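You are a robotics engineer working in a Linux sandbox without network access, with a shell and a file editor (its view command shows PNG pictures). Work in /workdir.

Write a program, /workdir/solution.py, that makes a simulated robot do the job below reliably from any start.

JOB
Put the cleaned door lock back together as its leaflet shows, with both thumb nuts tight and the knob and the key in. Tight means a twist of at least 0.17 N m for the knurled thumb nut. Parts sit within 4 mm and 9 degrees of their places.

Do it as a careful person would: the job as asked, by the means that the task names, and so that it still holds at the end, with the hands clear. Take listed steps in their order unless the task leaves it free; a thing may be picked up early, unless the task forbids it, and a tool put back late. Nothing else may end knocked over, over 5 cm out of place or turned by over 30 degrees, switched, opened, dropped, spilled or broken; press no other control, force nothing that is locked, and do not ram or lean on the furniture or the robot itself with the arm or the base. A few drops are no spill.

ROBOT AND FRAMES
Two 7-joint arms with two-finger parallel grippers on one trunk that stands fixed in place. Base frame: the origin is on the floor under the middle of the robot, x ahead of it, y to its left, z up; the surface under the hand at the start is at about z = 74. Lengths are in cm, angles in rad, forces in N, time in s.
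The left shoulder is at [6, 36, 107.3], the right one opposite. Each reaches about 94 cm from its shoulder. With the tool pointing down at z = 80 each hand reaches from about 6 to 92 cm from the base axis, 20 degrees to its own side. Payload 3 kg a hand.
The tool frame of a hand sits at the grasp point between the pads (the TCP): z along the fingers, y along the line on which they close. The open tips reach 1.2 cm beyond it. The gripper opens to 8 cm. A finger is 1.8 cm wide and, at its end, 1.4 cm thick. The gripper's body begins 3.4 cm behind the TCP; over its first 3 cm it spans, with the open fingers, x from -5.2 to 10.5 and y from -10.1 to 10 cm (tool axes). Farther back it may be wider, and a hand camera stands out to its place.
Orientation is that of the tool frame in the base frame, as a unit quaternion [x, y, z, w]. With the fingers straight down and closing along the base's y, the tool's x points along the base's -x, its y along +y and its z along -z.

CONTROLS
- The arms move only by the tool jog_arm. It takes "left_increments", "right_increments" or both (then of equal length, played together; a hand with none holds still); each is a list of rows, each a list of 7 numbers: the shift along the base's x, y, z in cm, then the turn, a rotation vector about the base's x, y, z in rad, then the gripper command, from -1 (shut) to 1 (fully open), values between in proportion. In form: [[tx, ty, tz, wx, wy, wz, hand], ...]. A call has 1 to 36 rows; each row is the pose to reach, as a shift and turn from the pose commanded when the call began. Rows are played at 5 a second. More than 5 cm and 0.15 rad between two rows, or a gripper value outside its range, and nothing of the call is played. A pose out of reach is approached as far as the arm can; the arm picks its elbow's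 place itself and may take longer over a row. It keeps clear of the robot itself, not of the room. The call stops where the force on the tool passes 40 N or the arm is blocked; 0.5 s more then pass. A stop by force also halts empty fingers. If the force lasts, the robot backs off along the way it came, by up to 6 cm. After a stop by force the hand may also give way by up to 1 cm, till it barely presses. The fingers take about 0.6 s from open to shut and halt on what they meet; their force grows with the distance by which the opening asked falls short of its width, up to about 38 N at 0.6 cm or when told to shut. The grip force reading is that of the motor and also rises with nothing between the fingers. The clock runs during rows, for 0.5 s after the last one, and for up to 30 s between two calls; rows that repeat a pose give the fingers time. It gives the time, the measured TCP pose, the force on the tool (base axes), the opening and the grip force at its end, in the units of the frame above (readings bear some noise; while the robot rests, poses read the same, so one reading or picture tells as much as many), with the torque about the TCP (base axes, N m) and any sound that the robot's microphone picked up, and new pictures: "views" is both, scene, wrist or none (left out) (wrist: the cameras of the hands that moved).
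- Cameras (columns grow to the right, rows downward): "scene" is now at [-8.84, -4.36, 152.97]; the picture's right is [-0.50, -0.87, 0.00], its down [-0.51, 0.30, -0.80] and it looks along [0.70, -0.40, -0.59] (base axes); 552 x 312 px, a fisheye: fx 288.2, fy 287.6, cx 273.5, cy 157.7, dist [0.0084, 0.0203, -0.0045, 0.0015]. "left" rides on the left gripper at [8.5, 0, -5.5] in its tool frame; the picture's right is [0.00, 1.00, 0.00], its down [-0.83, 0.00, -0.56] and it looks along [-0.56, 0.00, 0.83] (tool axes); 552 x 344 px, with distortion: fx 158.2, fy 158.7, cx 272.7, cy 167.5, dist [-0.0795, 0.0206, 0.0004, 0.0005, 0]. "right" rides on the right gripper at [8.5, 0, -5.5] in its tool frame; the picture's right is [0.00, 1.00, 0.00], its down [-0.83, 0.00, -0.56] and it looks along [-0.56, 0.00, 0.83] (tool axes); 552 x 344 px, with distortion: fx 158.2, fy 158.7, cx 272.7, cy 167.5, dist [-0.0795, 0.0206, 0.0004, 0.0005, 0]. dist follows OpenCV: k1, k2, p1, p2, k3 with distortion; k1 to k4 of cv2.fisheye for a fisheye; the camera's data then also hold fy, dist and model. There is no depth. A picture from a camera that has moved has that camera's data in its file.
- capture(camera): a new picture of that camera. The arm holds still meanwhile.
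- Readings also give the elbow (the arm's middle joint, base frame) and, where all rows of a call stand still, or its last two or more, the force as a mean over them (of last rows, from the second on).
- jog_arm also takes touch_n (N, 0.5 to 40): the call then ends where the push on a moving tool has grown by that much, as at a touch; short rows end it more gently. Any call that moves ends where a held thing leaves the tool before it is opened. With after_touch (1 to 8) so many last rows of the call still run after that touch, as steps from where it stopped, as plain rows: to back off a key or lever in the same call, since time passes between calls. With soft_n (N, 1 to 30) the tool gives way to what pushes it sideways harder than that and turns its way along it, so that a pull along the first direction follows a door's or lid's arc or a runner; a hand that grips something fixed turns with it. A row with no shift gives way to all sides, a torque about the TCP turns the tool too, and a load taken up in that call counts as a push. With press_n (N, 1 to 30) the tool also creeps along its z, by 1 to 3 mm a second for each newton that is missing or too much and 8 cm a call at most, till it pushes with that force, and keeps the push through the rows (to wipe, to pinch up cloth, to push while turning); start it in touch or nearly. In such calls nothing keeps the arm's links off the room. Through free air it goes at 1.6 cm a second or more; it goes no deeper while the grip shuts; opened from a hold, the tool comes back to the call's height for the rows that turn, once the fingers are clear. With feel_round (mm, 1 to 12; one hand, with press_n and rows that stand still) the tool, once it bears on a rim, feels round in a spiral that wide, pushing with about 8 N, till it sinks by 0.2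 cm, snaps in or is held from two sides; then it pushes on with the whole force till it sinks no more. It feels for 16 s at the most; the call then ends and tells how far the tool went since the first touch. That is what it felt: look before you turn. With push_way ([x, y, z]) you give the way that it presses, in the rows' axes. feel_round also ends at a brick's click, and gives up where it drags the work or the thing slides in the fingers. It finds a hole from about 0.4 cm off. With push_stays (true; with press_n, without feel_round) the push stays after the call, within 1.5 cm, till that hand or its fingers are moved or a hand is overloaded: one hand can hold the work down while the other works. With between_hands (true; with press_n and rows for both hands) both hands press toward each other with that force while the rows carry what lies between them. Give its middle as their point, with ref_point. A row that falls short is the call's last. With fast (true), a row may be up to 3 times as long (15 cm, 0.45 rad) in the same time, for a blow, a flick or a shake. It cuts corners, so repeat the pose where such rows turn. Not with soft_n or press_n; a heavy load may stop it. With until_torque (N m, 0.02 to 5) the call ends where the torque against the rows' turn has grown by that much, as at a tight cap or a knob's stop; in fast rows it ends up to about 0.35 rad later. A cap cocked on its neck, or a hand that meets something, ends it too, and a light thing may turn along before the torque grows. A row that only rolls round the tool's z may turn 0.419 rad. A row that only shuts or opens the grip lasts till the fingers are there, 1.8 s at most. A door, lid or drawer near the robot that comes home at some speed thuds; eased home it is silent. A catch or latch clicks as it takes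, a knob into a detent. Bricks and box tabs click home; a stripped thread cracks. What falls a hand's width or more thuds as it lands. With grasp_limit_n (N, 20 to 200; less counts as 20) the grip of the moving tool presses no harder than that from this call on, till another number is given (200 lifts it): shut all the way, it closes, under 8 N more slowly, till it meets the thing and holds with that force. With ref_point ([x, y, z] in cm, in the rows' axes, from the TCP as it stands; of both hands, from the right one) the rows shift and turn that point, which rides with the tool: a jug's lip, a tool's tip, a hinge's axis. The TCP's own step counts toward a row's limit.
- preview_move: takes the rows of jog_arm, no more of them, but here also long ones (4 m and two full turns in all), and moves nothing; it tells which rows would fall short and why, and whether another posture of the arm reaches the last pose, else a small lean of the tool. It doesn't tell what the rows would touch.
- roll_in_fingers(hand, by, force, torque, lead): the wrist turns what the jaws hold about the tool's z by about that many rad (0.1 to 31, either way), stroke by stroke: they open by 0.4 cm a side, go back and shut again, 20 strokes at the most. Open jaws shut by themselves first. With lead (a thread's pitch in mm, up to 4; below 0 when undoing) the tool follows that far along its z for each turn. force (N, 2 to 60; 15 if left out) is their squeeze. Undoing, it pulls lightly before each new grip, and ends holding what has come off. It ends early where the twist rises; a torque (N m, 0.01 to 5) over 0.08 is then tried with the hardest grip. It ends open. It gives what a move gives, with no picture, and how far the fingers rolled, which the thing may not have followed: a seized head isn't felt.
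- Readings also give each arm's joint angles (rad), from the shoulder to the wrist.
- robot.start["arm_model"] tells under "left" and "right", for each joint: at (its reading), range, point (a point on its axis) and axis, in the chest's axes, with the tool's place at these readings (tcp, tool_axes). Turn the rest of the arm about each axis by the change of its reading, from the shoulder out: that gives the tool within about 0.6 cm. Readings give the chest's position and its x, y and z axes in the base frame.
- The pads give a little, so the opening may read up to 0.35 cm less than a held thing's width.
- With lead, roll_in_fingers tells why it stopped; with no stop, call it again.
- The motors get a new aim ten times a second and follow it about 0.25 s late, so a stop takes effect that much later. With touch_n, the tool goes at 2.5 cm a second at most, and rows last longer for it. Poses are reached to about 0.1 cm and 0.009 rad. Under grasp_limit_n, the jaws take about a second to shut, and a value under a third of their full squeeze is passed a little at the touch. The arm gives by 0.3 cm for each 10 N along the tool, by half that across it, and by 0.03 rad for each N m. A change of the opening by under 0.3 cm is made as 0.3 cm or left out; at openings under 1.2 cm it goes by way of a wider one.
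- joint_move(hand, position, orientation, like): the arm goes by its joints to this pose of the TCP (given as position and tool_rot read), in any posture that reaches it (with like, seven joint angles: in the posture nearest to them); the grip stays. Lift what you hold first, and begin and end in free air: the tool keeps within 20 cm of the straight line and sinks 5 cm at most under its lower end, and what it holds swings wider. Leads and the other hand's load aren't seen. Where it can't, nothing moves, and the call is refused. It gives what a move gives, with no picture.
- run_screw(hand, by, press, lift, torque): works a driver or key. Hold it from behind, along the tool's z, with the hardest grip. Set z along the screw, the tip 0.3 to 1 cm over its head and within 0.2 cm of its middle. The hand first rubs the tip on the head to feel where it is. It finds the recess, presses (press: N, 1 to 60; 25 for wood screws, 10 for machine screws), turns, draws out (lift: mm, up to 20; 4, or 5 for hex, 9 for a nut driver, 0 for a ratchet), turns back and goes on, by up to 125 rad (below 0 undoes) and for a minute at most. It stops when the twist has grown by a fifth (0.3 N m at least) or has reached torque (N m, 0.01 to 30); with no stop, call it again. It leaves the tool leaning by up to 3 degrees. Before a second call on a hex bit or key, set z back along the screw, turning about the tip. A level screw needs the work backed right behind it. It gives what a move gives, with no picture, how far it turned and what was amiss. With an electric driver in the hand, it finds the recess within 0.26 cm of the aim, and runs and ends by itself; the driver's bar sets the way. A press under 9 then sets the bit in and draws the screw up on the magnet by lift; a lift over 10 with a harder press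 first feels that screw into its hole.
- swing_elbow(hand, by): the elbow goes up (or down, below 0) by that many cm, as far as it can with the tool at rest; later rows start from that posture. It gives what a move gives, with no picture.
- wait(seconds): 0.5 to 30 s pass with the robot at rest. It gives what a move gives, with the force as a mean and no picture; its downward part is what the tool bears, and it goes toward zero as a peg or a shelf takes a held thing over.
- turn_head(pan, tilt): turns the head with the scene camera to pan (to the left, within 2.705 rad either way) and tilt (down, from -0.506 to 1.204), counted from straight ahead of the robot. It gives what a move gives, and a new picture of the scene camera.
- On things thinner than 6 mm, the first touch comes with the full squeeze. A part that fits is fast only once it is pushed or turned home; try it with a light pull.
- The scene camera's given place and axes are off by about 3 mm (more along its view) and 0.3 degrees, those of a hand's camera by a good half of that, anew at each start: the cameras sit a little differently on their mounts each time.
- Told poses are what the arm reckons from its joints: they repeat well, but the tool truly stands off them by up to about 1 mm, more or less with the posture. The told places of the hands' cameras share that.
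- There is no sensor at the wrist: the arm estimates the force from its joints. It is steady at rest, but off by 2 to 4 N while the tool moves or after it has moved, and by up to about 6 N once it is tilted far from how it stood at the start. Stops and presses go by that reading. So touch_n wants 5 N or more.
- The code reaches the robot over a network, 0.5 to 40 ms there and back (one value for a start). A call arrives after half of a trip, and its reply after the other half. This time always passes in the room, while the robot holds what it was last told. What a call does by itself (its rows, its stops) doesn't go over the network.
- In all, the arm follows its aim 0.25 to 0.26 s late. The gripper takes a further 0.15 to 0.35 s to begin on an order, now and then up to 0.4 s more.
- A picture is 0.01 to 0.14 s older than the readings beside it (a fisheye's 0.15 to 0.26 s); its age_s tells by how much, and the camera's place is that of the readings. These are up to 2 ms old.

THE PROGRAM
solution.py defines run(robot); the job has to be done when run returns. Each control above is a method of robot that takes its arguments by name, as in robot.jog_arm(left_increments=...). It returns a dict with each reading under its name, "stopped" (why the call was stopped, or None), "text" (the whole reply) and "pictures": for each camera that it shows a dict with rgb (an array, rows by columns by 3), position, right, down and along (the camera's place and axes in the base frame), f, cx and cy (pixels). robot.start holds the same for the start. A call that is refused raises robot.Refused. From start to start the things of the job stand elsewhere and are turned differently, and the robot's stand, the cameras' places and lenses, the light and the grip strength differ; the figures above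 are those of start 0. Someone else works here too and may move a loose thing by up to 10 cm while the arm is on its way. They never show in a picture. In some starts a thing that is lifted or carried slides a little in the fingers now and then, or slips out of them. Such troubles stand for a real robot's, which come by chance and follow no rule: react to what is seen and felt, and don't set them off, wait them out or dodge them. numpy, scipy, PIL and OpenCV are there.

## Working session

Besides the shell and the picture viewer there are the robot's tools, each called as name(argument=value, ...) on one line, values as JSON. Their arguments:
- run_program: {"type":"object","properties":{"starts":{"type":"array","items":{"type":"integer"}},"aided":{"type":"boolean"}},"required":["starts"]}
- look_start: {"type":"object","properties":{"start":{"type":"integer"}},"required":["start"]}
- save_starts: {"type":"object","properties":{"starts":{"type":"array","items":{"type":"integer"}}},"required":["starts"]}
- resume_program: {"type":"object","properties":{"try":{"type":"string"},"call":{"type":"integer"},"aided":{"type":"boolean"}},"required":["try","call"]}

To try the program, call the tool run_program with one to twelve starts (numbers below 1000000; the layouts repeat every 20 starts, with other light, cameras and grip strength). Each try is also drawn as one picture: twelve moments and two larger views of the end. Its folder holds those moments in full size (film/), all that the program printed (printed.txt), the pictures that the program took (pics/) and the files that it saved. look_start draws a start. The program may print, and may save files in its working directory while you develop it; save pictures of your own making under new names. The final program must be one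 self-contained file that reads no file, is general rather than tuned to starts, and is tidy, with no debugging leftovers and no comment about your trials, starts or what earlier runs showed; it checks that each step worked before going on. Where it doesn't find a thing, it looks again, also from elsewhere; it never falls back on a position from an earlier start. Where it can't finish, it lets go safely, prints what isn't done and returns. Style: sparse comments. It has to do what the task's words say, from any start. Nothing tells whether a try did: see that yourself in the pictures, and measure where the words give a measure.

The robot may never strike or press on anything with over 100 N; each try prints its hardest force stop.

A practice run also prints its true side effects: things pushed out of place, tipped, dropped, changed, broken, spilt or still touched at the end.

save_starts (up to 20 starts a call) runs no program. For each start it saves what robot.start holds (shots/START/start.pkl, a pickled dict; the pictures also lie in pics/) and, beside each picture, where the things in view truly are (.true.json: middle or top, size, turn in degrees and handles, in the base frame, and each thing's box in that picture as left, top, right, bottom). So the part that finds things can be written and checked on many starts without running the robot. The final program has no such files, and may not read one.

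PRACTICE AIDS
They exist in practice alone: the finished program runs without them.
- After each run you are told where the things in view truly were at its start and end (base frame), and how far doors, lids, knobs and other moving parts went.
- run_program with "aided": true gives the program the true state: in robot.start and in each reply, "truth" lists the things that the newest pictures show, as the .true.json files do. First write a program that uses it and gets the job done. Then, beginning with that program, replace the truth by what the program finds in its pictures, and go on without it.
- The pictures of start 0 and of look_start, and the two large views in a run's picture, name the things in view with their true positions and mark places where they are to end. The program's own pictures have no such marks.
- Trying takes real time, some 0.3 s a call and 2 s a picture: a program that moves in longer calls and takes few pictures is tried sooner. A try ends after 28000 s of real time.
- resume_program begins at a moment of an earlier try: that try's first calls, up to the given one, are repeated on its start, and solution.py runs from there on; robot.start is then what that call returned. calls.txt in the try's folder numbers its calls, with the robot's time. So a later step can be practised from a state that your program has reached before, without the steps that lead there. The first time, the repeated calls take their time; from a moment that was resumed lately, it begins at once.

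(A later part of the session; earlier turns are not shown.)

```bash
cd /workdir && cat src/f_scene.py src/f_t_planner.py
```

```text
class Heights:
    """How high things stand over each spot of the table."""

    CELL, LOW, SIZE = 0.1, np.array([-52, -36]), (1040, 760)

    def __init__(self, values=None):
        self.values = np.full(self.SIZE, TABLE, np.float32) if values is None else values
        self.widened = {}

    @classmethod
    def cells(cls, points):
        cells = np.rint((points[..., :2] - cls.LOW) / cls.CELL).astype(int)
        return tuple(np.clip(cells[..., i], 0, cls.SIZE[i] - 1) for i in (0, 1))

    def adding(self, things):
        values = self.values.copy()
        for shape, pose in things:
            points = apply(pose, shape.shell)
            np.maximum.at(values, self.cells(points), np.float32(points[:, 2]))
        return Heights(values)

    def at(self, points, margin=0.0):
        if margin not in self.widened:
            size = 2 * round(margin / self.CELL) + 1
            self.widened[margin] = cv2.dilate(self.values, cv2.getStructuringElement(cv2.MORPH_ELLIPSE, (size, size)))
        return self.widened[margin][self.cells(points)]

    def gap(self, points, margin=0.0):
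        return (points[:, 2] - self.at(points, margin)).min()

    def gaps(self, piece, tools, openings, margin):
        points = hand_points()[piece]
        spread, wide, clear = (0, 0.25 + 2 * margin, 0.15 + margin) if piece == "body" else (0.5, margin, 0.05)
        local = points + spread * np.reshape(openings, (-1, 1, 1)) * np.sign(points) * Y
        placed = local @ tools[:, :3, :3].transpose(0, 2, 1) + tools[:, None, :3, 3]
        return (placed[..., 2] - self.at(placed, wide)).min(1) - clear

    def room(self, tool, opening, margin, fingers=True):
        """How far the hand could come down before it is too near to something."""
        return min(self.gaps(piece, tool[None], opening, margin)[0] for piece in (hand_points() if fingers else ["body"]))

    def fits(self, tools, openings, margin):
        """At which of many poses the hand has room."""
        free = np.ones(len(tools), bool)
        for piece in hand_points():
            free[free] = self.gaps(piece, tools[free], openings[free], margin) > 0
        return free


class Scene:
    """What lies where, in the board's frame. lock is the pose of the case, which stands loose."""

    def __init__(self):
        self.parts, self.lock = lock_parts(), HOME
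        self.bare = Heights()
        corners = Heights.cells(np.array([BOARD.low, BOARD.high]))
        self.bare.values[tuple(slice(low, high + 1) for low, high in corners)] = 0
        self.mark_surroundings(np.zeros(Heights.SIZE, bool))

    @property
    def loose(self):
        return [part for part in self.parts if not part.fitted]

    def named(self, name):
        return next(part for part in self.parts if part.name == name)

    def place(self, part):
        return self.lock @ part.place

    def things(self, *but):
        return [(CASE, self.lock)] + [(p.shape, p.pose) for p in self.parts if p.pose is not None and p not in but]

    def blockers(self, *but):
        return self.things(*but) + [(HOLDERS, HOME), (BOARD, HOME)]

    def heights(self, *but, hopeful=False):
        return (self.low_sided if hopeful else self.fixed).adding(self.things(*but))

    def move_lock(self, lock):
        for part in self.parts:
            if part.fitted:
                part.pose = lock @ inv(self.lock) @ part.pose
        self.lock = lock

    def mark_surroundings(self, around):
        """Things behind the board count as leaning back like the leaflet; those beside it as high or, in hope, as low."""
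        depth = cv2.distanceTransform(np.uint8(around), cv2.DIST_L2, 3) * Heights.CELL
        x, y = np.meshgrid(*[low + Heights.CELL * np.arange(size) for low, size in zip(Heights.LOW, Heights.SIZE)],
                           indexing="ij")
        behind = (y > BOARD.high[1]) & (np.abs(x) < BOARD.high[0] + 1)
        self.around = around
        self.by_leaflet = cv2.distanceTransform(np.uint8(~(around & behind)), cv2.DIST_L2, 3) * Heights.CELL < 1.6
        self.fixed, self.low_sided = (
            Heights(np.float32(np.where(around, np.where(behind, TABLE + 2.1 * depth, beside), self.bare.values)))
            .adding([(HOLDERS, HOME)]) for beside in (7.5, 2.0))

    def map_surroundings(self, views, cell=0.4):
        """Marks where large things cover the table beside and behind the board."""
        high = Heights.LOW + Heights.CELL * np.array(Heights.SIZE)
        hull = Hull(views, "table", np.r_[Heights.LOW, TABLE], np.r_[high, TABLE + 0.1], cell)
        x, y = hull.grid[:, :, 0, 0], hull.grid[:, :, 0, 1]
        covered = (hull.values[..., 0] < 0.03) & (y > BOARD.low[1] - 1)
        covered &= (np.abs(x) > BOARD.high[0] + 0.8) | (y > BOARD.high[1] + 0.8)
        covered = ndimage.binary_closing(np.pad(covered, 12, "edge"), np.ones((4, 4)))
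        covered = ndimage.binary_opening(covered, np.ones((12, 12)))[12:-12, 12:-12]
        self.mark_surroundings(cv2.resize(np.uint8(covered), Heights.SIZE[::-1], interpolation=cv2.INTER_NEAREST) > 0)

    def hull(self, part, views, low, high, cell, astray=False):
        """Where the part's material shows, known things aside. A part astray may lie in or on other things."""
        top = 4.0 + 3.4 * part.tall + 1.5 * astray
        hull = Hull(views, part.material, np.r_[low, TABLE], np.r_[high, top], cell, None if astray else part.shape)
        hull.values[self.by_leaflet[Heights.cells(hull.grid)]] = 0
        if astray:
            known = Heights().adding(self.things(part, *[p for p in self.parts if p.material != part.material])[1:])
            hull.values[hull.grid[..., 2] < known.at(hull.grid, 0.2)] = 0
        else:
            hull.values[Heights().adding(self.things(part)).at(hull.grid, 0.5) > TABLE + 0.01] = 0
        return hull

    def locate(self, part, views, hull, allowed, blockers, guesses=(), wide=False, astray=False):
        """The pose that explains the views best, and how well. A wide search spends only a few guesses on any one spot."""
        shape, rng, effort = part.shape, np.random.default_rng(0), 3 if astray else 1

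        def refined(pose, play=FREE):
            centre = apply(pose, shape.centre)
            seeing = [view for view in views if sample(view.unblocked, view.project(centre[None]))[0] > 0.5]
            seeing = sorted(seeing, key=lambda view: np.linalg.norm(view.eye - centre))[:6 if astray else 4]
            near = [(other, at) for other, at in blockers
                    if np.linalg.norm(apply(at, other.centre) - centre) < other.radius + shape.radius + 6]
            pose, support = fit(shape, pose, seeing, play, others=near, reaches=(5, 3.5, 2.5, 1.5, 1.5))
            pose, centre = part.righted(pose), apply(pose, shape.centre)
            sunk = max(0, -self.bare.gap(apply(pose, shape.skin)) - 0.15)
            colour = hull.match(shape, pose[None, :3, :3], centre[None])[0]
            shown = max((view.sees(apply(pose, shape.skin[:60]), near).mean() for view in seeing), default=0)
            likely = part.on_stand(pose) or astray and self.sits(part, pose)
            barred = self.by_leaflet[Heights.cells(centre)] or not allowed(centre)
            return pose, support + 0.5 * colour + 0.15 * likely - sunk - 2 * max(0, 0.4 - shown) - barred

        guesses = [pose for pose in (*guesses, part.stand, self.place(part) if astray else None)
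                   if pose is not None and allowed(apply(pose, shape.centre))]
        lifts = (0, 0.4, 1, 2.3) if astray else (0, 0, 1)
        for pose in hull.search(shape, self.bare.at, allowed, 800 if wide else 300 * effort, lifts):
            if len(guesses) == (11 if wide else 9 * effort):
                break
            crowd = sum(np.linalg.norm(apply(pose - other, shape.centre)) < 5 for other in guesses)
            if not (wide and crowd > 3) and all(part.apart(pose, other) > 0.6 for other in guesses):
                guesses.append(pose)
        best = max(map(refined, guesses), key=SCORE)
        for _ in range(6 * effort):
            twist = rng.normal(size=6) * np.repeat([0.25, min(0.3, 0.4 / shape.radius)], 3)
            best = max(best, refined(twisted(best[0], twist, apply(best[0], shape.centre))), key=SCORE)
        for flip in (spins(axis, 2, shape.centre)[1] for axis in (X, Y)):
            best = max(best, refined(best[0] @ flip), key=SCORE)
        if angle(best[0][:3, 2], Z) < rad(14):
            level = twisted(best[0], np.r_[0, 0, 0, rotvec(aligning(best[0][:3, 2], Z))], apply(best[0], shape.centre))
            level = refined(level, UPRIGHT)
            ground = part.stand[2, 3] if part.on_stand(level[0]) else self.bare.at(apply(level[0], shape.skin)).max()
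            if abs(level[0][2, 3] - ground) < 0.25:
                level = refined(shifted(level[0], Z * (ground - level[0][2, 3])), LEVEL)[0], level[1]
            best = level if level[1] > best[1] - (0.2 if shape in (KNOB, NUT) else 0.05) else best
        return best

    def survey(self, views, parts, sought=None):
        """Finds the parts anew in views of the whole board: large ones first, and of the small ones that sought."""
        for part in parts:
            part.pose, part.sure = None, False
        for part in sorted(parts, key=lambda p: (p.stand is None, -max(p.shape.radius, 2), p is not sought, -p.least)):
            def allowed(points):
                free = ~self.around[Heights.cells(points)] & (self.bare.at(points, 9.0) > TABLE / 2)
                for spot in part.not_at:
                    free &= np.linalg.norm(points[..., :2] - spot[:2], axis=-1) > 1.5
                return free

            hull = self.hull(part, views, BOARD.low[:2] - 11, BOARD.high[:2] + 11, 0.3)
            part.pose, part.merit = self.locate(part, views, hull, allowed, self.blockers(part), wide=True)

    def inspect(self, part, views, astray=False):
        """The pose of a part near where it is thought to be, and how well that explains the views."""
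        spot, reach = part.centre[:2], 7 if astray else 3

        def allowed(points):
            return np.linalg.norm(points[..., :2] - spot, axis=-1) < reach

        span = part.shape.radius + reach
        evidence = views, self.hull(part, views, spot - span, spot + span, 0.2, astray), allowed, self.blockers(part)
        pose, merit = self.locate(part, *evidence, [part.pose], astray=astray)
        if part.shape is SPRING and not astray and self.locate(self.named("first nut"), *evidence)[1] > merit:
            return pose, 0.0
        # In the keyhole the key's bit doesn't show, but it can lie only one way.
        seen = apply(inv(self.place(part)) @ pose, [(0, 0, 0), (1, 0, 0)])
        if part.shape is KEY and np.linalg.norm(seen[0]) < 1 and seen[1, 0] < seen[0, 0]:
            pose = pose @ spins(Z, 2)[1]
        return pose, merit

    def gone(self, part, views):
        """Whether the views should show the part where it is thought to be, and don't."""
        points = part.shape.probes[0] + part.shape.centre
        points, shares = apply(part.pose, points[part.shape.paints(points)]), []
        for view in views:
            seen = view.sees(points, self.blockers())
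            if seen.sum() >= 15 and np.linalg.norm(view.eye - part.centre) < 28:
                shares.append(sample(view.colours[part.material], view.project(points[seen])).mean())
        return bool(shares) and max(shares) < 0.12

    def follow_lock(self, views):
        """Finds the case again, where it was or elsewhere; tells whether it did."""
        def refined(guess, reaches=(5, 3, 2, 1.5)):
            others = [(p.shape, guess @ inv(self.lock) @ p.pose if p.fitted else p.pose) for p in self.parts if p.pose is not None]
            return fit(CASE, guess, views, LEVEL, others=others, reaches=reaches)

        def borne_out(lock):
            things = [(CASE, lock)] + [(part.shape, lock @ part.place) for part in self.parts if part.fitted]
            return sum(fit(*thing, views, LEVEL / 30, others=[other for other in things if other is not thing])[1] for thing in things)

        best = refined(self.lock)
        if best[1] < 0.45:
            guesses = [guess for view in views for guess in case_guesses(view, 20, 4) if guess[:3, 0] @ self.lock[:3, 0] > 0]
            best = max([best] + [refined(guess, (9, 7, 5, 3, 2, 1.5)) for guess in guesses], key=SCORE)
        for _ in range(3):
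            support = best[1]
            best = max([best] + [refined(best[0] @ frame(0.35 * way)) for way in (X, -X, Y, -Y)], key=SCORE)
            if best[1] < support + 0.01:
                break
        if best[1] > 0.25:
            far = np.abs(apply(best[0], CASE.corners) - apply(self.lock, CASE.corners)).max() > 2
            self.move_lock(max((best[0] @ spin for spin in spins(Z, 2)), key=borne_out) if far else best[0])
        return best[1] > 0.25

    def check_seat(self, part, views):
        """Finds how a part lies at its place; tells whether it sits there as it should."""
        place, others = self.place(part), self.blockers(part)
        starts = [place @ frame(along * X) for along in ((0, 0.35, -0.35) if part.shape in (LATCH, DEAD_BOLT) else (0,))]
        level = max((fit(part.shape, start, views, LEVEL, others=others) for start in starts), key=SCORE)
        free = max((fit(part.shape, guess, views, others=others) for guess in (part.pose, level[0])), key=SCORE)
        pose, support = level if level[1] > min(0.45, free[1] - 0.05) else free
        if support > (0.4 if part.fitted else 0.25):
            part.pose = pose
        return support > 0.2 and self.sits(part, pose)

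    def sits(self, part, pose):
        """Whether a pose is near enough to the part's place. The knob's heading doesn't show once it is in."""
        place, shape = self.place(part), part.shape
        off = apply(pose, shape.centre) - apply(place, shape.centre)
        turned = np.linalg.norm(twist_between(place, part.nearest(pose, place))[3:5 if shape is KNOB else 6])
        height, limit = (0.13, rad(2.5)) if shape is COVER else (0.3, rad(10 if shape.radius < 2.3 else 7))
        return np.hypot(*off[:2]) < 0.27 + 0.08 * part.tall and abs(off[2]) < height and turned < limit


@dataclass
class Move:
    """Take the part, which lies at pose, with this arm, grip and opening, and bring it to goal (None: into the lock)."""
    part: Part
    arm: Arm
    pose: np.ndarray
    grip: np.record
    opening: float
    cost: float
    goal: np.ndarray = None


class Planner:
    """Chooses the next move for a part: straight in, else to where it can be gripped better, else a part in its way."""

    TIGHTNESS = ((0, 0.9, 0.5), (0.5, 0.5, 0.3), (1.8, 0.25, 0.1))

    def __init__(self, scene, right, left):
        self.scene, self.right, self.left = scene, right, left
        self.rng, self.doubts = np.random.default_rng(0), {}

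    def distrust(self, move):
        """Makes moves like one that failed less welcome."""
        self.doubts.setdefault(move.part, []).append(move.pose @ move.grip.tool)

    @staticmethod
    def reaches(arm, tool):
        return all(arm.posture(pose) is not None for pose in (tool, shifted(tool, 3 * Z), tool @ frame(-2.2 * Z)))

    def picks(self, part, poses, grips, heights, arm):
        """The ways to take a part, which lies at any of the poses, the best first."""
        tools = (np.array(poses)[:, None] @ grips.tool).reshape(-1, 4, 4)
        lean = np.arccos(-np.clip(tools[:, 2, 2], -1, 1))
        costs = np.tile(grips.cost, len(poses)) + 2 * lean + arm.strain(tools)
        for failed in self.doubts.get(part, ()):
            costs += 2 * np.exp(-np.sum((tools - failed) ** 2, (1, 2)))
        index = np.flatnonzero(lean < rad(55))
        index, (extra, slack, margin) = np.tile(index, 3), np.repeat(self.TIGHTNESS, len(index), 0).T
        costs, openings = costs[index] + extra, np.clip(grips.width[index % len(grips)] + 2 * slack, 1.3, 8)
        order = np.argsort(costs, kind="stable")
        for some in np.split(order, range(200, len(order), 1000)):
            for back, wide in itertools.product((0, 1, 2.2), np.unique(margin)):
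                free = margin[some] != wide
                free[~free] = heights.fits(tools[index[some[~free]]] @ frame(-back * Z), openings[some[~free]], wide)
                some = some[free]
            for k in some:
                pose, grip = poses[index[k] // len(grips)], grips[index[k] % len(grips)]
                if part.allows(grip, openings[k]) and self.reaches(arm, tools[index[k]]):
                    yield Move(part, arm, pose, grip, openings[k], costs[k])

    def entries(self, part, place, heights, arm):
        """The grips with which the part can be set in at a place; those with room for the fingers, if there are any."""
        grips = part.grips[[heights.room(place @ grip.tool, 0, 0.2, fingers=False) > 0
                            and self.reaches(arm, place @ grip.tool) for grip in part.grips]]
        grips.cost += 1.5 * arm.strain(place @ grips.tool)
        for margin, sunk in ((0.3, 0), (0.1, 0), (0, 0.25))[0 if len(part.grips) > 10 else 2:]:
            roomy = heights.fits(frame(sunk * Z) @ place @ grips.tool, np.maximum(1.5, grips.width + 0.5), margin)
            if roomy.any():
                return grips[roomy]
        return grips

    def set_downs(self, part, heights, away_from=()):
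        """Upright poses on free spots of the board, the most open first."""
        def distance(blocked):
            return cv2.distanceTransform(np.uint8(~blocked), cv2.DIST_L2, 5) * Heights.CELL

        grid = np.stack(np.meshgrid(np.arange(-24, 25, 3.0), np.arange(-17, 12, 3.0), [0]), -1).reshape(-1, 3)
        free, low = (distance(blocked)[Heights.cells(grid)] for blocked in (np.abs(heights.values) > 0.1, heights.values > 4))
        merit = np.minimum(free, 5) + 0.3 * np.minimum(low, 12) - 0.03 * np.linalg.norm(grid - part.centre, axis=1)
        for point in away_from:
            merit -= np.maximum(0, 14 - np.linalg.norm((grid - point)[:, :2], axis=1))
        poses = [frame(grid[i] - turn(Z * yaw) @ part.shape.centre * [1, 1, 0], turn(Z * yaw))
                 for i in np.argsort(-merit)[:10] for yaw in rad(self.rng.permutation(12) * 30)]
        footprints = [apply(pose, part.shape.skin) for pose in poses]
        return [pose for pose, points in zip(poses, footprints)
                if heights.at(points, 1.0).max() < 0.1 and heights.at(points).min() > -0.1]

    def overhangs(self, key, heights, count=100000):
        """Like set_downs, for a lying key whose bow is to jut over an edge, so that a leaning hand can take it."""
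        resting = [(x, 0, z) for x in (-0.4, 0.4) for z in (0.2, 2.4, 4.4)] + [(-1, 0, 0.75)]
        jutting = [(x, 0, z) for x in (-1.4, 0, 1.4) for z in (5.1, 6.6)]
        spots = self.rng.uniform(BOARD.low, BOARD.high, (count, 3)) * [1, 1, 0]
        turns = Rotation.from_rotvec(Z * self.rng.uniform(0, 2 * np.pi, (count, 1))).as_matrix()
        under = heights.at(spots[:, None] + apply(self.laid(key, HOME, np.pi), resting + jutting) @ turns.transpose(0, 2, 1))
        under, beyond = np.split(under, [len(resting)], 1)
        good = np.flatnonzero((np.ptp(under, axis=1) < 0.12) & (under[:, 0] - beyond.max(1) > 0.8))
        return [frame(spots[i] + Z * under[i, 0], turns[i]) for i in good[np.argsort(-under[good, 0].round())]]

    @staticmethod
    def laid(part, upright, tilt_left):
        """The part's pose over an upright one with so much of its present tilt left, just touching the ground."""
        righted = part.righted(part.pose)
        tilt = rotvec(aligning(Z, righted[:3, 2]))
        level = turn(-tilt) @ righted[:3, :3]
        axes = upright[:3, :3] @ level.T @ turn(unit(tilt) * min(tilt_left, np.linalg.norm(tilt))) @ level
        pose = frame(apply(upright, part.shape.centre) - axes @ part.shape.centre, axes) @ inv(righted) @ part.pose
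        return shifted(pose, Z * (upright[2, 3] + 0.05 - apply(pose, part.shape.skin)[:, 2].min()))

    def staging(self, part, heights, goals, arm):
        """A move that lays the part down at one of the goals: upright if it can, on its side if it is upside down."""
        tilt = angle(part.righted(part.pose)[:3, 2], Z)
        levels = [(0, 0), (rad(12), 0.5), (rad(24), 1.5), (rad(32), 3)] * (not part.tall)
        levels += [(rad(90), 3)] * bool(tilt > rad(120)) + [(tilt, 8)] * bool(tilt > rad(30))
        if not levels or not goals:
            return None
        grips = part.carrying(self.rng)
        tools = np.array([self.laid(part, HOME, tilt_left) for tilt_left, _ in levels])[:, None] @ grips.holding
        drops = np.maximum(0, 0.05 - lowest_of_hand(tools, grips.width + 1))
        extras = np.array(levels)[:, 1:] + 3 * drops + 99 * (drops > 0.4)
        grips.cost += extras.min(0)
        for move in itertools.islice(self.picks(part, [part.pose], grips[grips.cost < 99], heights, arm), 100):
            index = np.argmax(grips.cost == move.grip.cost)
            level = extras[:, index].argmin()
            for goal in goals:
                goal = shifted(self.laid(part, goal, levels[level][0]), Z * drops[level, index])
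                tool = goal @ move.grip.holding
                if heights.room(tool, move.grip.width + 1, 0.3) > -0.1 and self.reaches(arm, tool):
                    return replace(move, goal=goal)
        return None

    def putting_down(self, part, in_hand, arm):
        """Where a held part can be laid down as it is."""
        heights = self.scene.heights(part)
        for goal in self.set_downs(part, heights):
            goal = self.laid(part, goal, np.pi)
            if heights.room(goal @ inv(in_hand), arm.width + 1, 0.3) > -0.4 and self.reaches(arm, goal @ inv(in_hand)):
                return goal
        raise Trouble(f"there is no room to put the {part.name} down")

    def stowing(self, part, heights, arm):
        """A move that stands the key or the knob in its holder."""
        if not part.tall or part.on_stand(part.pose):
            return None
        grips = self.entries(part, part.stand, heights, arm)
        move = next(self.picks(part, [part.pose @ turned for turned in part.alike], grips, heights, arm), None)
        return move and replace(move, goal=part.stand)

    def fetching(self, part, ignored, hopeful):
        heights = self.scene.heights(part, *ignored, hopeful=hopeful)
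        grips = self.entries(part, self.scene.place(part), heights, self.right)

        def direct(pose, turns):
            return next(self.picks(part, [pose @ turned for turned in turns], grips, heights, self.right), None)

        move = direct(part.pose, part.alike)
        if not len(grips) or move and move.cost < 3 + 3 * part.tall:
            return move
        upright = [turned for turned in part.alike if turned[2, 2] > 0.999]

        def handy(goal):
            if part.tall and part.pose[2, 2] < -0.5:
                return True
            onward = direct(self.laid(part, goal, np.pi) if part.tall else goal, upright)
            return onward and onward.cost < (8.5 if part.shape is KEY else 6)

        @cache
        def goals():
            spots = self.overhangs(part, heights) if part.shape is KEY else self.set_downs(part, heights)
            return list(itertools.islice(filter(handy, spots[:300]), 30))

        for arm in (self.right, self.left):
            if not move or move.cost > 6:
                other = self.stowing(part, heights, arm) or self.staging(part, heights, goals(), arm)
                move = other if other and (not move or other.cost + 1 < move.cost) else move
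        return move

    def clearing(self, other, part):
        heights = self.scene.heights(other)
        goals = self.set_downs(other, heights, [part.centre, self.scene.place(part)[:3, 3]])
        moves = (self.stowing(other, heights, arm) or self.staging(other, heights, goals, arm) for arm in (self.right, self.left))
        return next(filter(None, moves), None)

    def next_move(self, part):
        near = [other for other in self.scene.loose if other is not part and other.pose is not None
                and min(np.linalg.norm(other.centre - at) for at in (part.centre, self.scene.place(part)[:3, 3]))
                < other.shape.radius + (12 if other.tall else 6)]
        for hopeful in (False, True):
            move = self.fetching(part, [], hopeful)
            if not move and near and self.fetching(part, near, hopeful):
                blocking = near
                for other in sorted(near, key=lambda other: (other.shape is not KEY, -np.linalg.norm(other.centre - part.centre))):
                    fewer = [one for one in blocking if one is not other]
                    blocking = fewer if fewer and self.fetching(part, fewer, hopeful) else blocking
                move = next(filter(None, (self.clearing(other, part) for other in blocking)), None)
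            if move:
                return move
        raise Trouble(f"there is no room to take the {part.name}")
```

```bash
cd /workdir && cat src/g_worker.py src/e_parts.py
```

```text
# The ways to where the hands wait, in the base frame. The left one's keeps its elbow off the wall.
PARKING = {"left": [(48, 33, 112), (33, 34, 120)], "right": [(40, -52, 105)]}
TALLEST = 7.2


class Worker:
    """Moves one arm at a time about the scene, and looks with it, while the other waits aside."""

    def __init__(self, robot):
        self.scene, self.right, self.left = Scene(), Arm(robot, "right"), Arm(robot, "left")
        self.arm, self.held, self.in_hand, self.case_lost = self.right, None, None, False
        self.rows = itertools.cycle([(-19, -6, 7), (-22, -2, 12), (-14, -2, 10)])

    def begin(self):
        for arm in (self.left, self.right):
            self.rise(arm)
        self.park(self.left)
        for spot in ((-5, 0, 31), (-5, -14, 31), (-5, 14, 31), (5, 0, 28), (-14, 0, 28)):
            self.arm.swing_to(camera_at(np.array(spot), 0, rad(15)))
            view = self.arm.look()
            fits = [fit(CASE, guess, [view], LEVEL, reaches=(5, 4, 3, 2, 1.5)) for guess in case_guesses(view, 45, 8)]
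            lock, support = max(fits, key=SCORE, default=(HOME, 0))
            if support > 0.28:
                self.right.origin = self.left.origin = self.right.origin @ lock
                return self.calibrate()
        raise Trouble("the lock case is not to be seen")

    def rise(self, arm):
        arm.move(shifted(arm.aim, Z * max(0, 20 - arm.aim[2, 3])), step=4.5)

    def park(self, arm):
        self.rise(arm)
        for spot in PARKING[arm.side]:
            arm.swing_to(inv(arm.origin) @ frame(spot, tool_axes(0)))

    def use(self, arm):
        if arm is not self.arm:
            self.park(self.arm)
            self.arm = arm
            for spot in PARKING[arm.side][-2::-1]:
                arm.swing_to(inv(arm.origin) @ frame(spot, tool_axes(0)))
            arm.swing_to(camera_at(np.array([0, -6, 28]), rad(90)))
        if not arm.calibrated:
            self.calibrate()

    def calibrate(self):
        """Finds the camera's seat and the lock's place from views all round, and its height by a touch on the rim."""
        arm, lock, views = self.arm, self.scene.lock, []
        for bearing, yaw in ((-50, -45), (10, 20), (50, 90), (130, 90), (180, 180), (240, 225)):
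            pose = lock @ camera_at(Z * 14.3 - turn(Z * rad(bearing)) @ X * 6.5, rad(yaw))
            if arm.posture(pose) is not None and self.scene.heights().room(pose, 8, 0.8) > 0:
                self.travel(pose, 8)
                views.append(arm.look())
        if arm is self.right:
            calibrate(arm, views, lock, [])
            above = frame((0, CASE.low[1] + 0.2, RIM + 2.2), tool_axes(rad(90)))
            self.travel(above, 0)
            arm.move(shifted(above, -2 * Z), step=0.1, touch_n=5)
            arm.origin = shifted(arm.origin, Z * (arm.pose[2, 3] - RIM - TIPS - 0.03))
            self.left.origin = arm.origin
        if calibrate(arm, views, lock, self.scene.things()[1:]) < 0.3:
            raise Trouble("the case doesn't look as it should")
        arm.calibrated = True

    def room(self, heights, tool):
        gap = heights.room(tool, self.arm.opening, 0.5)
        if self.held is None:
            return min(gap, tool[2, 3] - TALLEST - 0.3)
        points = apply(tool @ self.in_hand, self.held.shape.skin)
        return min(gap, heights.gap(points, 0.6) - 0.08 * self.held.shape.radius, points[:, 2].min() - 1.5)

    def travel(self, goal, opening=None):
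        """Goes up, across and down, clear of everything; an empty hand takes the new opening once it is up."""
        arm, heights, step = self.arm, self.scene.heights(self.held), 4.5 if self.held is None else 2.5
        if self.held is None:
            arm.straighten(TALLEST)
        way = arm.way_to(goal, 0.8 * step)
        cruise = max(pose[2, 3] + 1.2 - self.room(heights, pose) for pose in way)
        way = [shifted(pose, Z * max(0, cruise - pose[2, 3])) for pose in way]
        stop = arm.move(way[0], step, rest=0) if way[0][2, 3] > arm.aim[2, 3] + 0.5 else None
        arm.opening = arm.opening if opening is None else opening
        way = [arm.aim] + way[1:] + [way[-1]]
        stop = stop or arm.follow([pose for a, b in zip(way, way[1:]) for pose in arm.line_to(b, step, a)])
        if not stop and way[-1][2, 3] > goal[2, 3] + 0.01:
            stop = arm.move(goal, 0.5, touch_n=8) if goal[2, 3] < TALLEST else arm.move(goal, step)
        if stop:
            raise Trouble(f"the {arm.side} arm was stopped on its way: {stop}")

    def viewpoint(self, centre, whole, taken):
        """A pose from which to see the centre and, if may be, the whole round it, not at the bearings taken; and its bearing."""
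        def pose_at(bearing, yaw, radius):
            return camera_at(centre * [1, 1, 0] + Z * 14.5 - turn(Z * bearing) @ X * radius, yaw)

        def cost(option):
            bearing, yaw, radius = option
            crowding = sum(max(0, rad(80) - wrapped(bearing - other)) for other in taken)
            cut_off = max(0, ((centre - whole) @ turn(Z * yaw)[:, 0]).max() - radius * np.cos(bearing - yaw) - 2.8)
            effort = wrapped(yaw - facing) + 1.5 * self.arm.strain(pose_at(*option))
            return 4 * crowding + 0.6 * cut_off + effort - 0.1 * wrapped(bearing - yaw) + 0.4 * abs(radius - 8.5)

        heights, facing = self.scene.heights(), np.arctan2(*-self.arm.aim[1::-1, 0])
        options = [(yaw + aside, yaw, radius) for yaw in rad(np.arange(0, 360, 30))
                   for aside in rad([-80, -55, -30, 0, 30, 55, 80]) for radius in (8.5, 5, 12)]
        for option in sorted(options, key=cost):
            pose = pose_at(*option)
            if heights.room(pose, 8, 0.6) > 0 and self.arm.posture(pose) is not None:
                return pose, option[0]
        raise Trouble("there is nowhere to look from")

    def look_round(self, centre, whole, taken):
        views = []
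        for _ in range(3):
            pose, bearing = self.viewpoint(centre, whole, taken)
            self.travel(pose, 8)
            views.append(self.arm.look())
            taken.append(bearing)
        return views

    def survey(self, sought=None):
        """Looks the whole table over, each time from other spots, and finds the case and the loose parts anew."""
        self.use(self.right)
        scene, views = self.scene, []
        for y, way in zip(next(self.rows), (1, -1, 1)):
            if y > 0:
                scene.map_surroundings(views)
            for x in (-22 * way, 0, 22 * way):
                for back, yaw in itertools.product((0, 4, 8), (90, 120, 60, 150, 30)):
                    pose = camera_at(np.array([x - np.sign(x) * back, y, 22]), rad(yaw), rad(10))
                    if scene.heights().room(pose, 8, 0.8) > 0.5 and self.arm.posture(pose) is not None:
                        self.travel(pose, 8)
                        views.append(self.arm.look())
                        break
        scene.map_surroundings(views)
        central = sorted(views, key=lambda view: np.linalg.norm(view.eye - scene.lock[:3, 3]))[:3]
        self.case_lost = False
        scene.follow_lock(central)
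        scene.survey(views, [part for part in scene.loose if not part.sure or scene.gone(part, views)], sought)

    def find(self, part):
        """Makes sure from near by how a loose part lies, and that nothing round it has been moved."""
        self.use(self.right)
        scene = self.scene
        if part.pose is None:
            self.survey()
        for attempt in range(6):
            spot, whole, taken = part.centre, apply(part.pose, part.shape.corners), []
            views = self.look_round(spot, whole, taken)
            pose, merit = scene.inspect(part, views)
            if merit < part.least + 0.05 and (part.astray or merit > 0.35):
                views += self.look_round(spot, whole, taken)
                pose, merit = max((scene.inspect(part, views, astray) for astray in (False, True)), key=SCORE)
            if merit < part.least - 0.08 * part.astray:
                part.not_at = part.not_at[-2:] + [spot]
                self.survey(part)
                if attempt == (1 if part.astray else 3):
                    part.pose, part.astray = scene.lock @ frame(Z * RIM / 2 - part.shape.centre), True
                continue
            part.pose, part.merit = pose, merit
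            part.sure = np.linalg.norm((part.centre - spot)[:2]) < 3
            if attempt == 0 and any(other.merit > other.least and scene.gone(other, views) for other in scene.loose):
                self.survey(part)
            if part.sure:
                part.not_at = []
                return
        raise Trouble(f"the {part.name} is not to be found")


def spins(axis, count, about=(0, 0, 0)):
    return [twisted(HOME, np.r_[0, 0, 0, axis * 2 * np.pi * i / count], np.array(about)) for i in range(count)]


def grips_at(points, closings, approaches, widths, depths, costs, aside=0.0, askew=np.eye(3)):
    """Ways to hold a part: the tool's pose in the part's frame as it comes and as it holds, the width and a cost.

    depths tell how far the points lie beyond the TCP; askew is a turn of the tool that shutting the jaws takes out.
    """
    grips = np.recarray(len(closings), [("tool", float, (4, 4)), ("holding", float, (4, 4)), ("width", float), ("cost", float)])
    axes = np.stack([np.cross(closings, approaches), closings, approaches], -1)
    offsets = np.outer(aside, X) - np.outer(depths, Z)
    for poses, turned in ((grips.holding, axes), (grips.tool, axes @ askew)):
        poses[:] = HOME
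        poses[:, :3, :3], poses[:, :3, 3] = turned, points + (turned @ offsets[..., None])[..., 0]
    grips.width, grips.cost = widths, costs
    return grips


def from_above(point, closing, width, depth, pitches=(0,), turns=2, cost=0.0):
    closings = np.repeat([spin[:3, :3] @ closing for spin in spins(Z, turns)], len(pitches), 0)
    pitches = np.tile(rad(pitches), turns)
    approaches = Rotation.from_rotvec(closings * pitches[:, None]).apply(-Z)
    return grips_at(point, closings, approaches, width, depth, cost + 4 * np.abs(pitches))


def pinches(points, closings, width, cost=0.0):
    return [(np.array(point, float), closing, width, cost) for point in points for closing in closings]


def around(axis, start):
    return [turn(axis * rad(by)) @ start for by in range(0, 180, 10)]


class Part:
    """A loose part. place is where it belongs and entry the height of its underside when it starts to go in.

    grips are fit for putting it in, and holds are lines through it at whose ends it may be pinched to move it about.
    alike are the turns that leave it the same, stand is a pose that the board offers it, and least is the merit
    that a sighting of it must have.
    """

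    def __init__(self, name, shape, material, place, entry, grips, holds=(), alike=(HOME,), stand=None, least=0.68):
        self.name, self.shape, self.material, self.place, self.entry = name, shape, material, frame(place), entry
        self.grips, self.holds, self.alike = np.hstack(grips).view(np.recarray), holds, alike
        self.stand = None if stand is None else frame(stand)
        self.tall, self.least = bool(shape.high[2] > 3), least
        self.pose, self.merit, self.not_at, self.rolled = None, 0.0, [], 0.0
        self.sure = self.astray = self.fitted = False

    def carrying(self, rng, count=40000):
        """Many grips from above on the part as it lies, some shallow, off the middle or askew."""
        points, closings, widths, costs = (np.array(column) for column in zip(*self.holds))
        up = self.pose[2, :3]
        odds = np.maximum(0.8 - np.abs(closings @ up), 1e-6) ** 2
        chosen = rng.choice(len(odds), count, p=odds / odds.sum())
        closings = closings[chosen] * rng.choice([-1, 1], (count, 1))
        pitches = rng.uniform(-1, 1, (count, 1)) * rng.choice([0.2, 0.95], (count, 1))
        approaches = Rotation.from_rotvec(closings * pitches).apply(unit(closings * (closings @ up)[:, None] - up + 1e-9))
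        depths = rng.uniform(0.3, 1.05, count)
        aside, roll, yaw = (rng.uniform(-1, 1, (count, 3)) * (rng.random((count, 3)) < 0.5) * [0.6, 0.4, 0.25]).T
        costs = (costs[chosen] + 2 * np.maximum(0, depths - 0.6) + 6 * np.maximum(0, depths - 0.9)
                 + 2 * np.abs(aside) + 4 * np.abs(roll) + 5 * np.abs(yaw))
        askew = Rotation.from_rotvec(np.outer(roll, X) + np.outer(yaw, Z)).as_matrix()
        return grips_at(points[chosen], closings, approaches, widths[chosen], depths, costs, aside, askew)

    def allows(self, grip, opening):
        """Whether the hand keeps clear of the part, both open and, but for the pads, shut."""
        for tool, width in ((grip.tool, opening - 0.25), (grip.holding, grip.width + 0.24)):
            points, boxes = apply(inv(tool), self.shape.skin)[:, None], hand_boxes(width)
            if np.any(np.all((points > boxes[:, 0]) & (points < boxes[:, 1]), 2)):
                return False
        return True

    @property
    def centre(self):
        return apply(self.pose, self.shape.centre)

    def on_stand(self, pose):
        return (self.stand is not None and np.linalg.norm((pose - self.stand)[:3, 3]) < 0.6
                and self.nearest(pose, self.stand)[:3, :3].trace() > 2.9)

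    def righted(self, pose):
        return max((pose @ turned for turned in self.alike), key=lambda other: round(other[2, 2], 3))

    def nearest(self, pose, to):
        """Of the poses that look like this one, that which is least turned from another."""
        return max((pose @ turned for turned in self.alike), key=lambda other: np.sum(other[:3, :3] * to[:3, :3]))

    def apart(self, a, b):
        probes = self.shape.probes[0][:16] + self.shape.centre
        return np.linalg.norm(apply(self.nearest(a, b), probes) - apply(b, probes), axis=1).max()


def lock_parts():
    """The parts, in the leaflet's order."""
    # At the higher slants the knob's ball hides its spindle from the hand's camera.
    slants = (0, 12, -12, 24, -24, 36, -36, 48, -48, 60, -60)
    lever = dict(grips=[from_above(point, closing, width, depth, cost=cost + extra)
                        for point, closing, width, cost in (((-1.2, 0, 0.17), Y, 2.56, 0), ((0, 0, 0.17), X, 5.76, 1))
                        for depth, extra in ((0.95, 0), (1.1, 0.7))],
                 holds=pinches([(-2, 0, 0.22), (-1.2, 0, 0.22), (-0.2, 0, 0.22), (-1.2, 0, 0.13)], [Y], 2.56)
                 + pinches([(0, 0, 0.22), (0, 0, 0.13)], [X], 5.76, 0.5),
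                 alike=spins(X, 2, LEVER.centre))
    # The cover hangs level only if the jaws shut about along the line from its boss to its middle.
    balanced = [(np.array([*HUB, 0.9]), turn(Z * rad(45 + by)) @ X, 2.78, abs(by) / 10)
                for by in (0, 10, -10, 20, -20)]
    nut = dict(grips=[from_above((0, 0, 0.87), Y, 2.38, 0.6, turns=24)], alike=spins(Z, 24),
               holds=pinches([(0, 0, 0.75), (0, 0, 1.0)], around(Z, X), 2.38)
               + pinches([(0, 0, 0.65), *[(*(0.5 * way[:2] * s), 0.65) for way in (X, Y) for s in (1, -1)]], [Z], 1.3, 1))
    return [
        Part("dead bolt", DEAD_BOLT, "blue", (-3.67, -1.6, SEAT), RIM, [from_above((-4.95, 0, 0.85), Y, 2.56, 0.6)],
             pinches([(x, 0, z) for x in (-4.8, -3.8, -2.8) for z in (0.5, 1.1)], [Y], 2.56)
             + pinches([(-1, 0, 0.2), (0.3, 0, 0.2)], [Y], 2.2, 1)
             + pinches([(-3.85, y, 1.15) for y in (-0.7, 0, 0.7)], [X], 3.3, 1)
             + pinches([(-3.4, y, 0.77) for y in (-0.7, 0, 0.7)], [Z], 1.55, 1)),
        Part("brass lever", LEVER, "brass", (-1.28, -1.6, 0.8), 1.75, stand=(*BRASS_REST, 1), **lever),
        Part("copper lever", LEVER, "copper", (-1.28, -1.6, 1.17), 1.75, stand=(*COPPER_REST, 1), **lever),
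        Part("latch", LATCH, "brass", (-2.54, 2.4, SEAT), RIM, [from_above((0.1, 0, 0.7), Y, 0.8, 0.85)],
             pinches([(x, 0, z) for x in (-2, -0.7, 0.5) for z in (0.35, 0.7)], [Y], 0.8)
             + pinches([(-4.2, 0, 0.5), (-4.2, 0, 1.1)], [Y], 1.76, 1.5) + pinches([(2.3, 0, 0.45)], [Y], 4.04, 1)
             + pinches([(4.07, y, z) for y in (-1.6, 1.6) for z in (0.3, 0.55)], [X], 4.61, 1)
             + pinches([(-0.8, 0, 0.53)], [Z], 1.07, 1)),
        Part("follower", FOLLOWER, "brass", (*HUB, SEAT), 1.25, [from_above((0, 0, 1.32), Y, 1.64, 0.93, turns=24)],
             pinches([(0, 0, 0.25), (0, 0, 0.8), (0, 0, 1.32)], around(Z, X), 1.64)
             + 4 * pinches([(0, 0, 0.7)], [Y], 2.7, 0.5)
             + 2 * pinches([(x, y, 0.79) for x in (-0.35, 0.35) for y in (-0.35, 0.35)], [Z], 1.58, 0.5), spins(Z, 2)),
        Part("spring", SPRING, "steel", (5.5, 2.4, SEAT), 1.25, [from_above((-0.3, 0, 0.6), Y, 1.16, 0.9)],
             pinches([(x, 0, 0.6) for x in (-0.8, 0, 0.8)], around(X, Y), 1.16) + 5 * pinches([(0, 0, 0.6)], [X], 3.0, 1.5),
             [a @ b for a in spins(X, 72, SPRING.centre) for b in spins(Z, 2)], least=0.5),
        Part("cover", COVER, "black", (0, 0, 2.08), STUD_TOP,
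             [from_above(point, closing, width, 0.66, cost=cost) for point, closing, width, cost in balanced], balanced, stand=(*COVER_REST, 1)),
        Part("first nut", NUT, "steel", (*STUDS[0], 2.36), STUD_TOP, **nut),
        Part("second nut", NUT, "steel", (*STUDS[1], 2.36), STUD_TOP, **nut),
        Part("key", KEY, "steel", (*KEYHOLE, SEAT), 2.35,
             [from_above((0, 0, 5.6), Y, 0.44, 0.35, slants), from_above((0, 0, 5.6), X, 2.4, 0.7, slants, cost=2)],
             3 * pinches([(0, 0, 5.6)], [X], 2.4) + 3 * pinches([(0, 0, 5.6)], [Y], 0.44)
             + pinches([(0, 0, 3.4), (0, 0, 2.3)], around(Z, X)[::3], 0.56, 1),
             stand=(*KEY_HOLDER, 0), least=0.5),
        Part("knob", KNOB, "brass", (*HUB, 0.85), 3.4, [from_above((0, 0, 4.95), Y, 4.4, 0.34, [slant], 24, cost=2.5 * (slant > 12)) for slant in slants],
             pinches([(0, 0, 4.95)], around(Z, X), 4.4), spins(Z, 4), (*KNOB_HOLDER, 0.3), least=0.6)]
```

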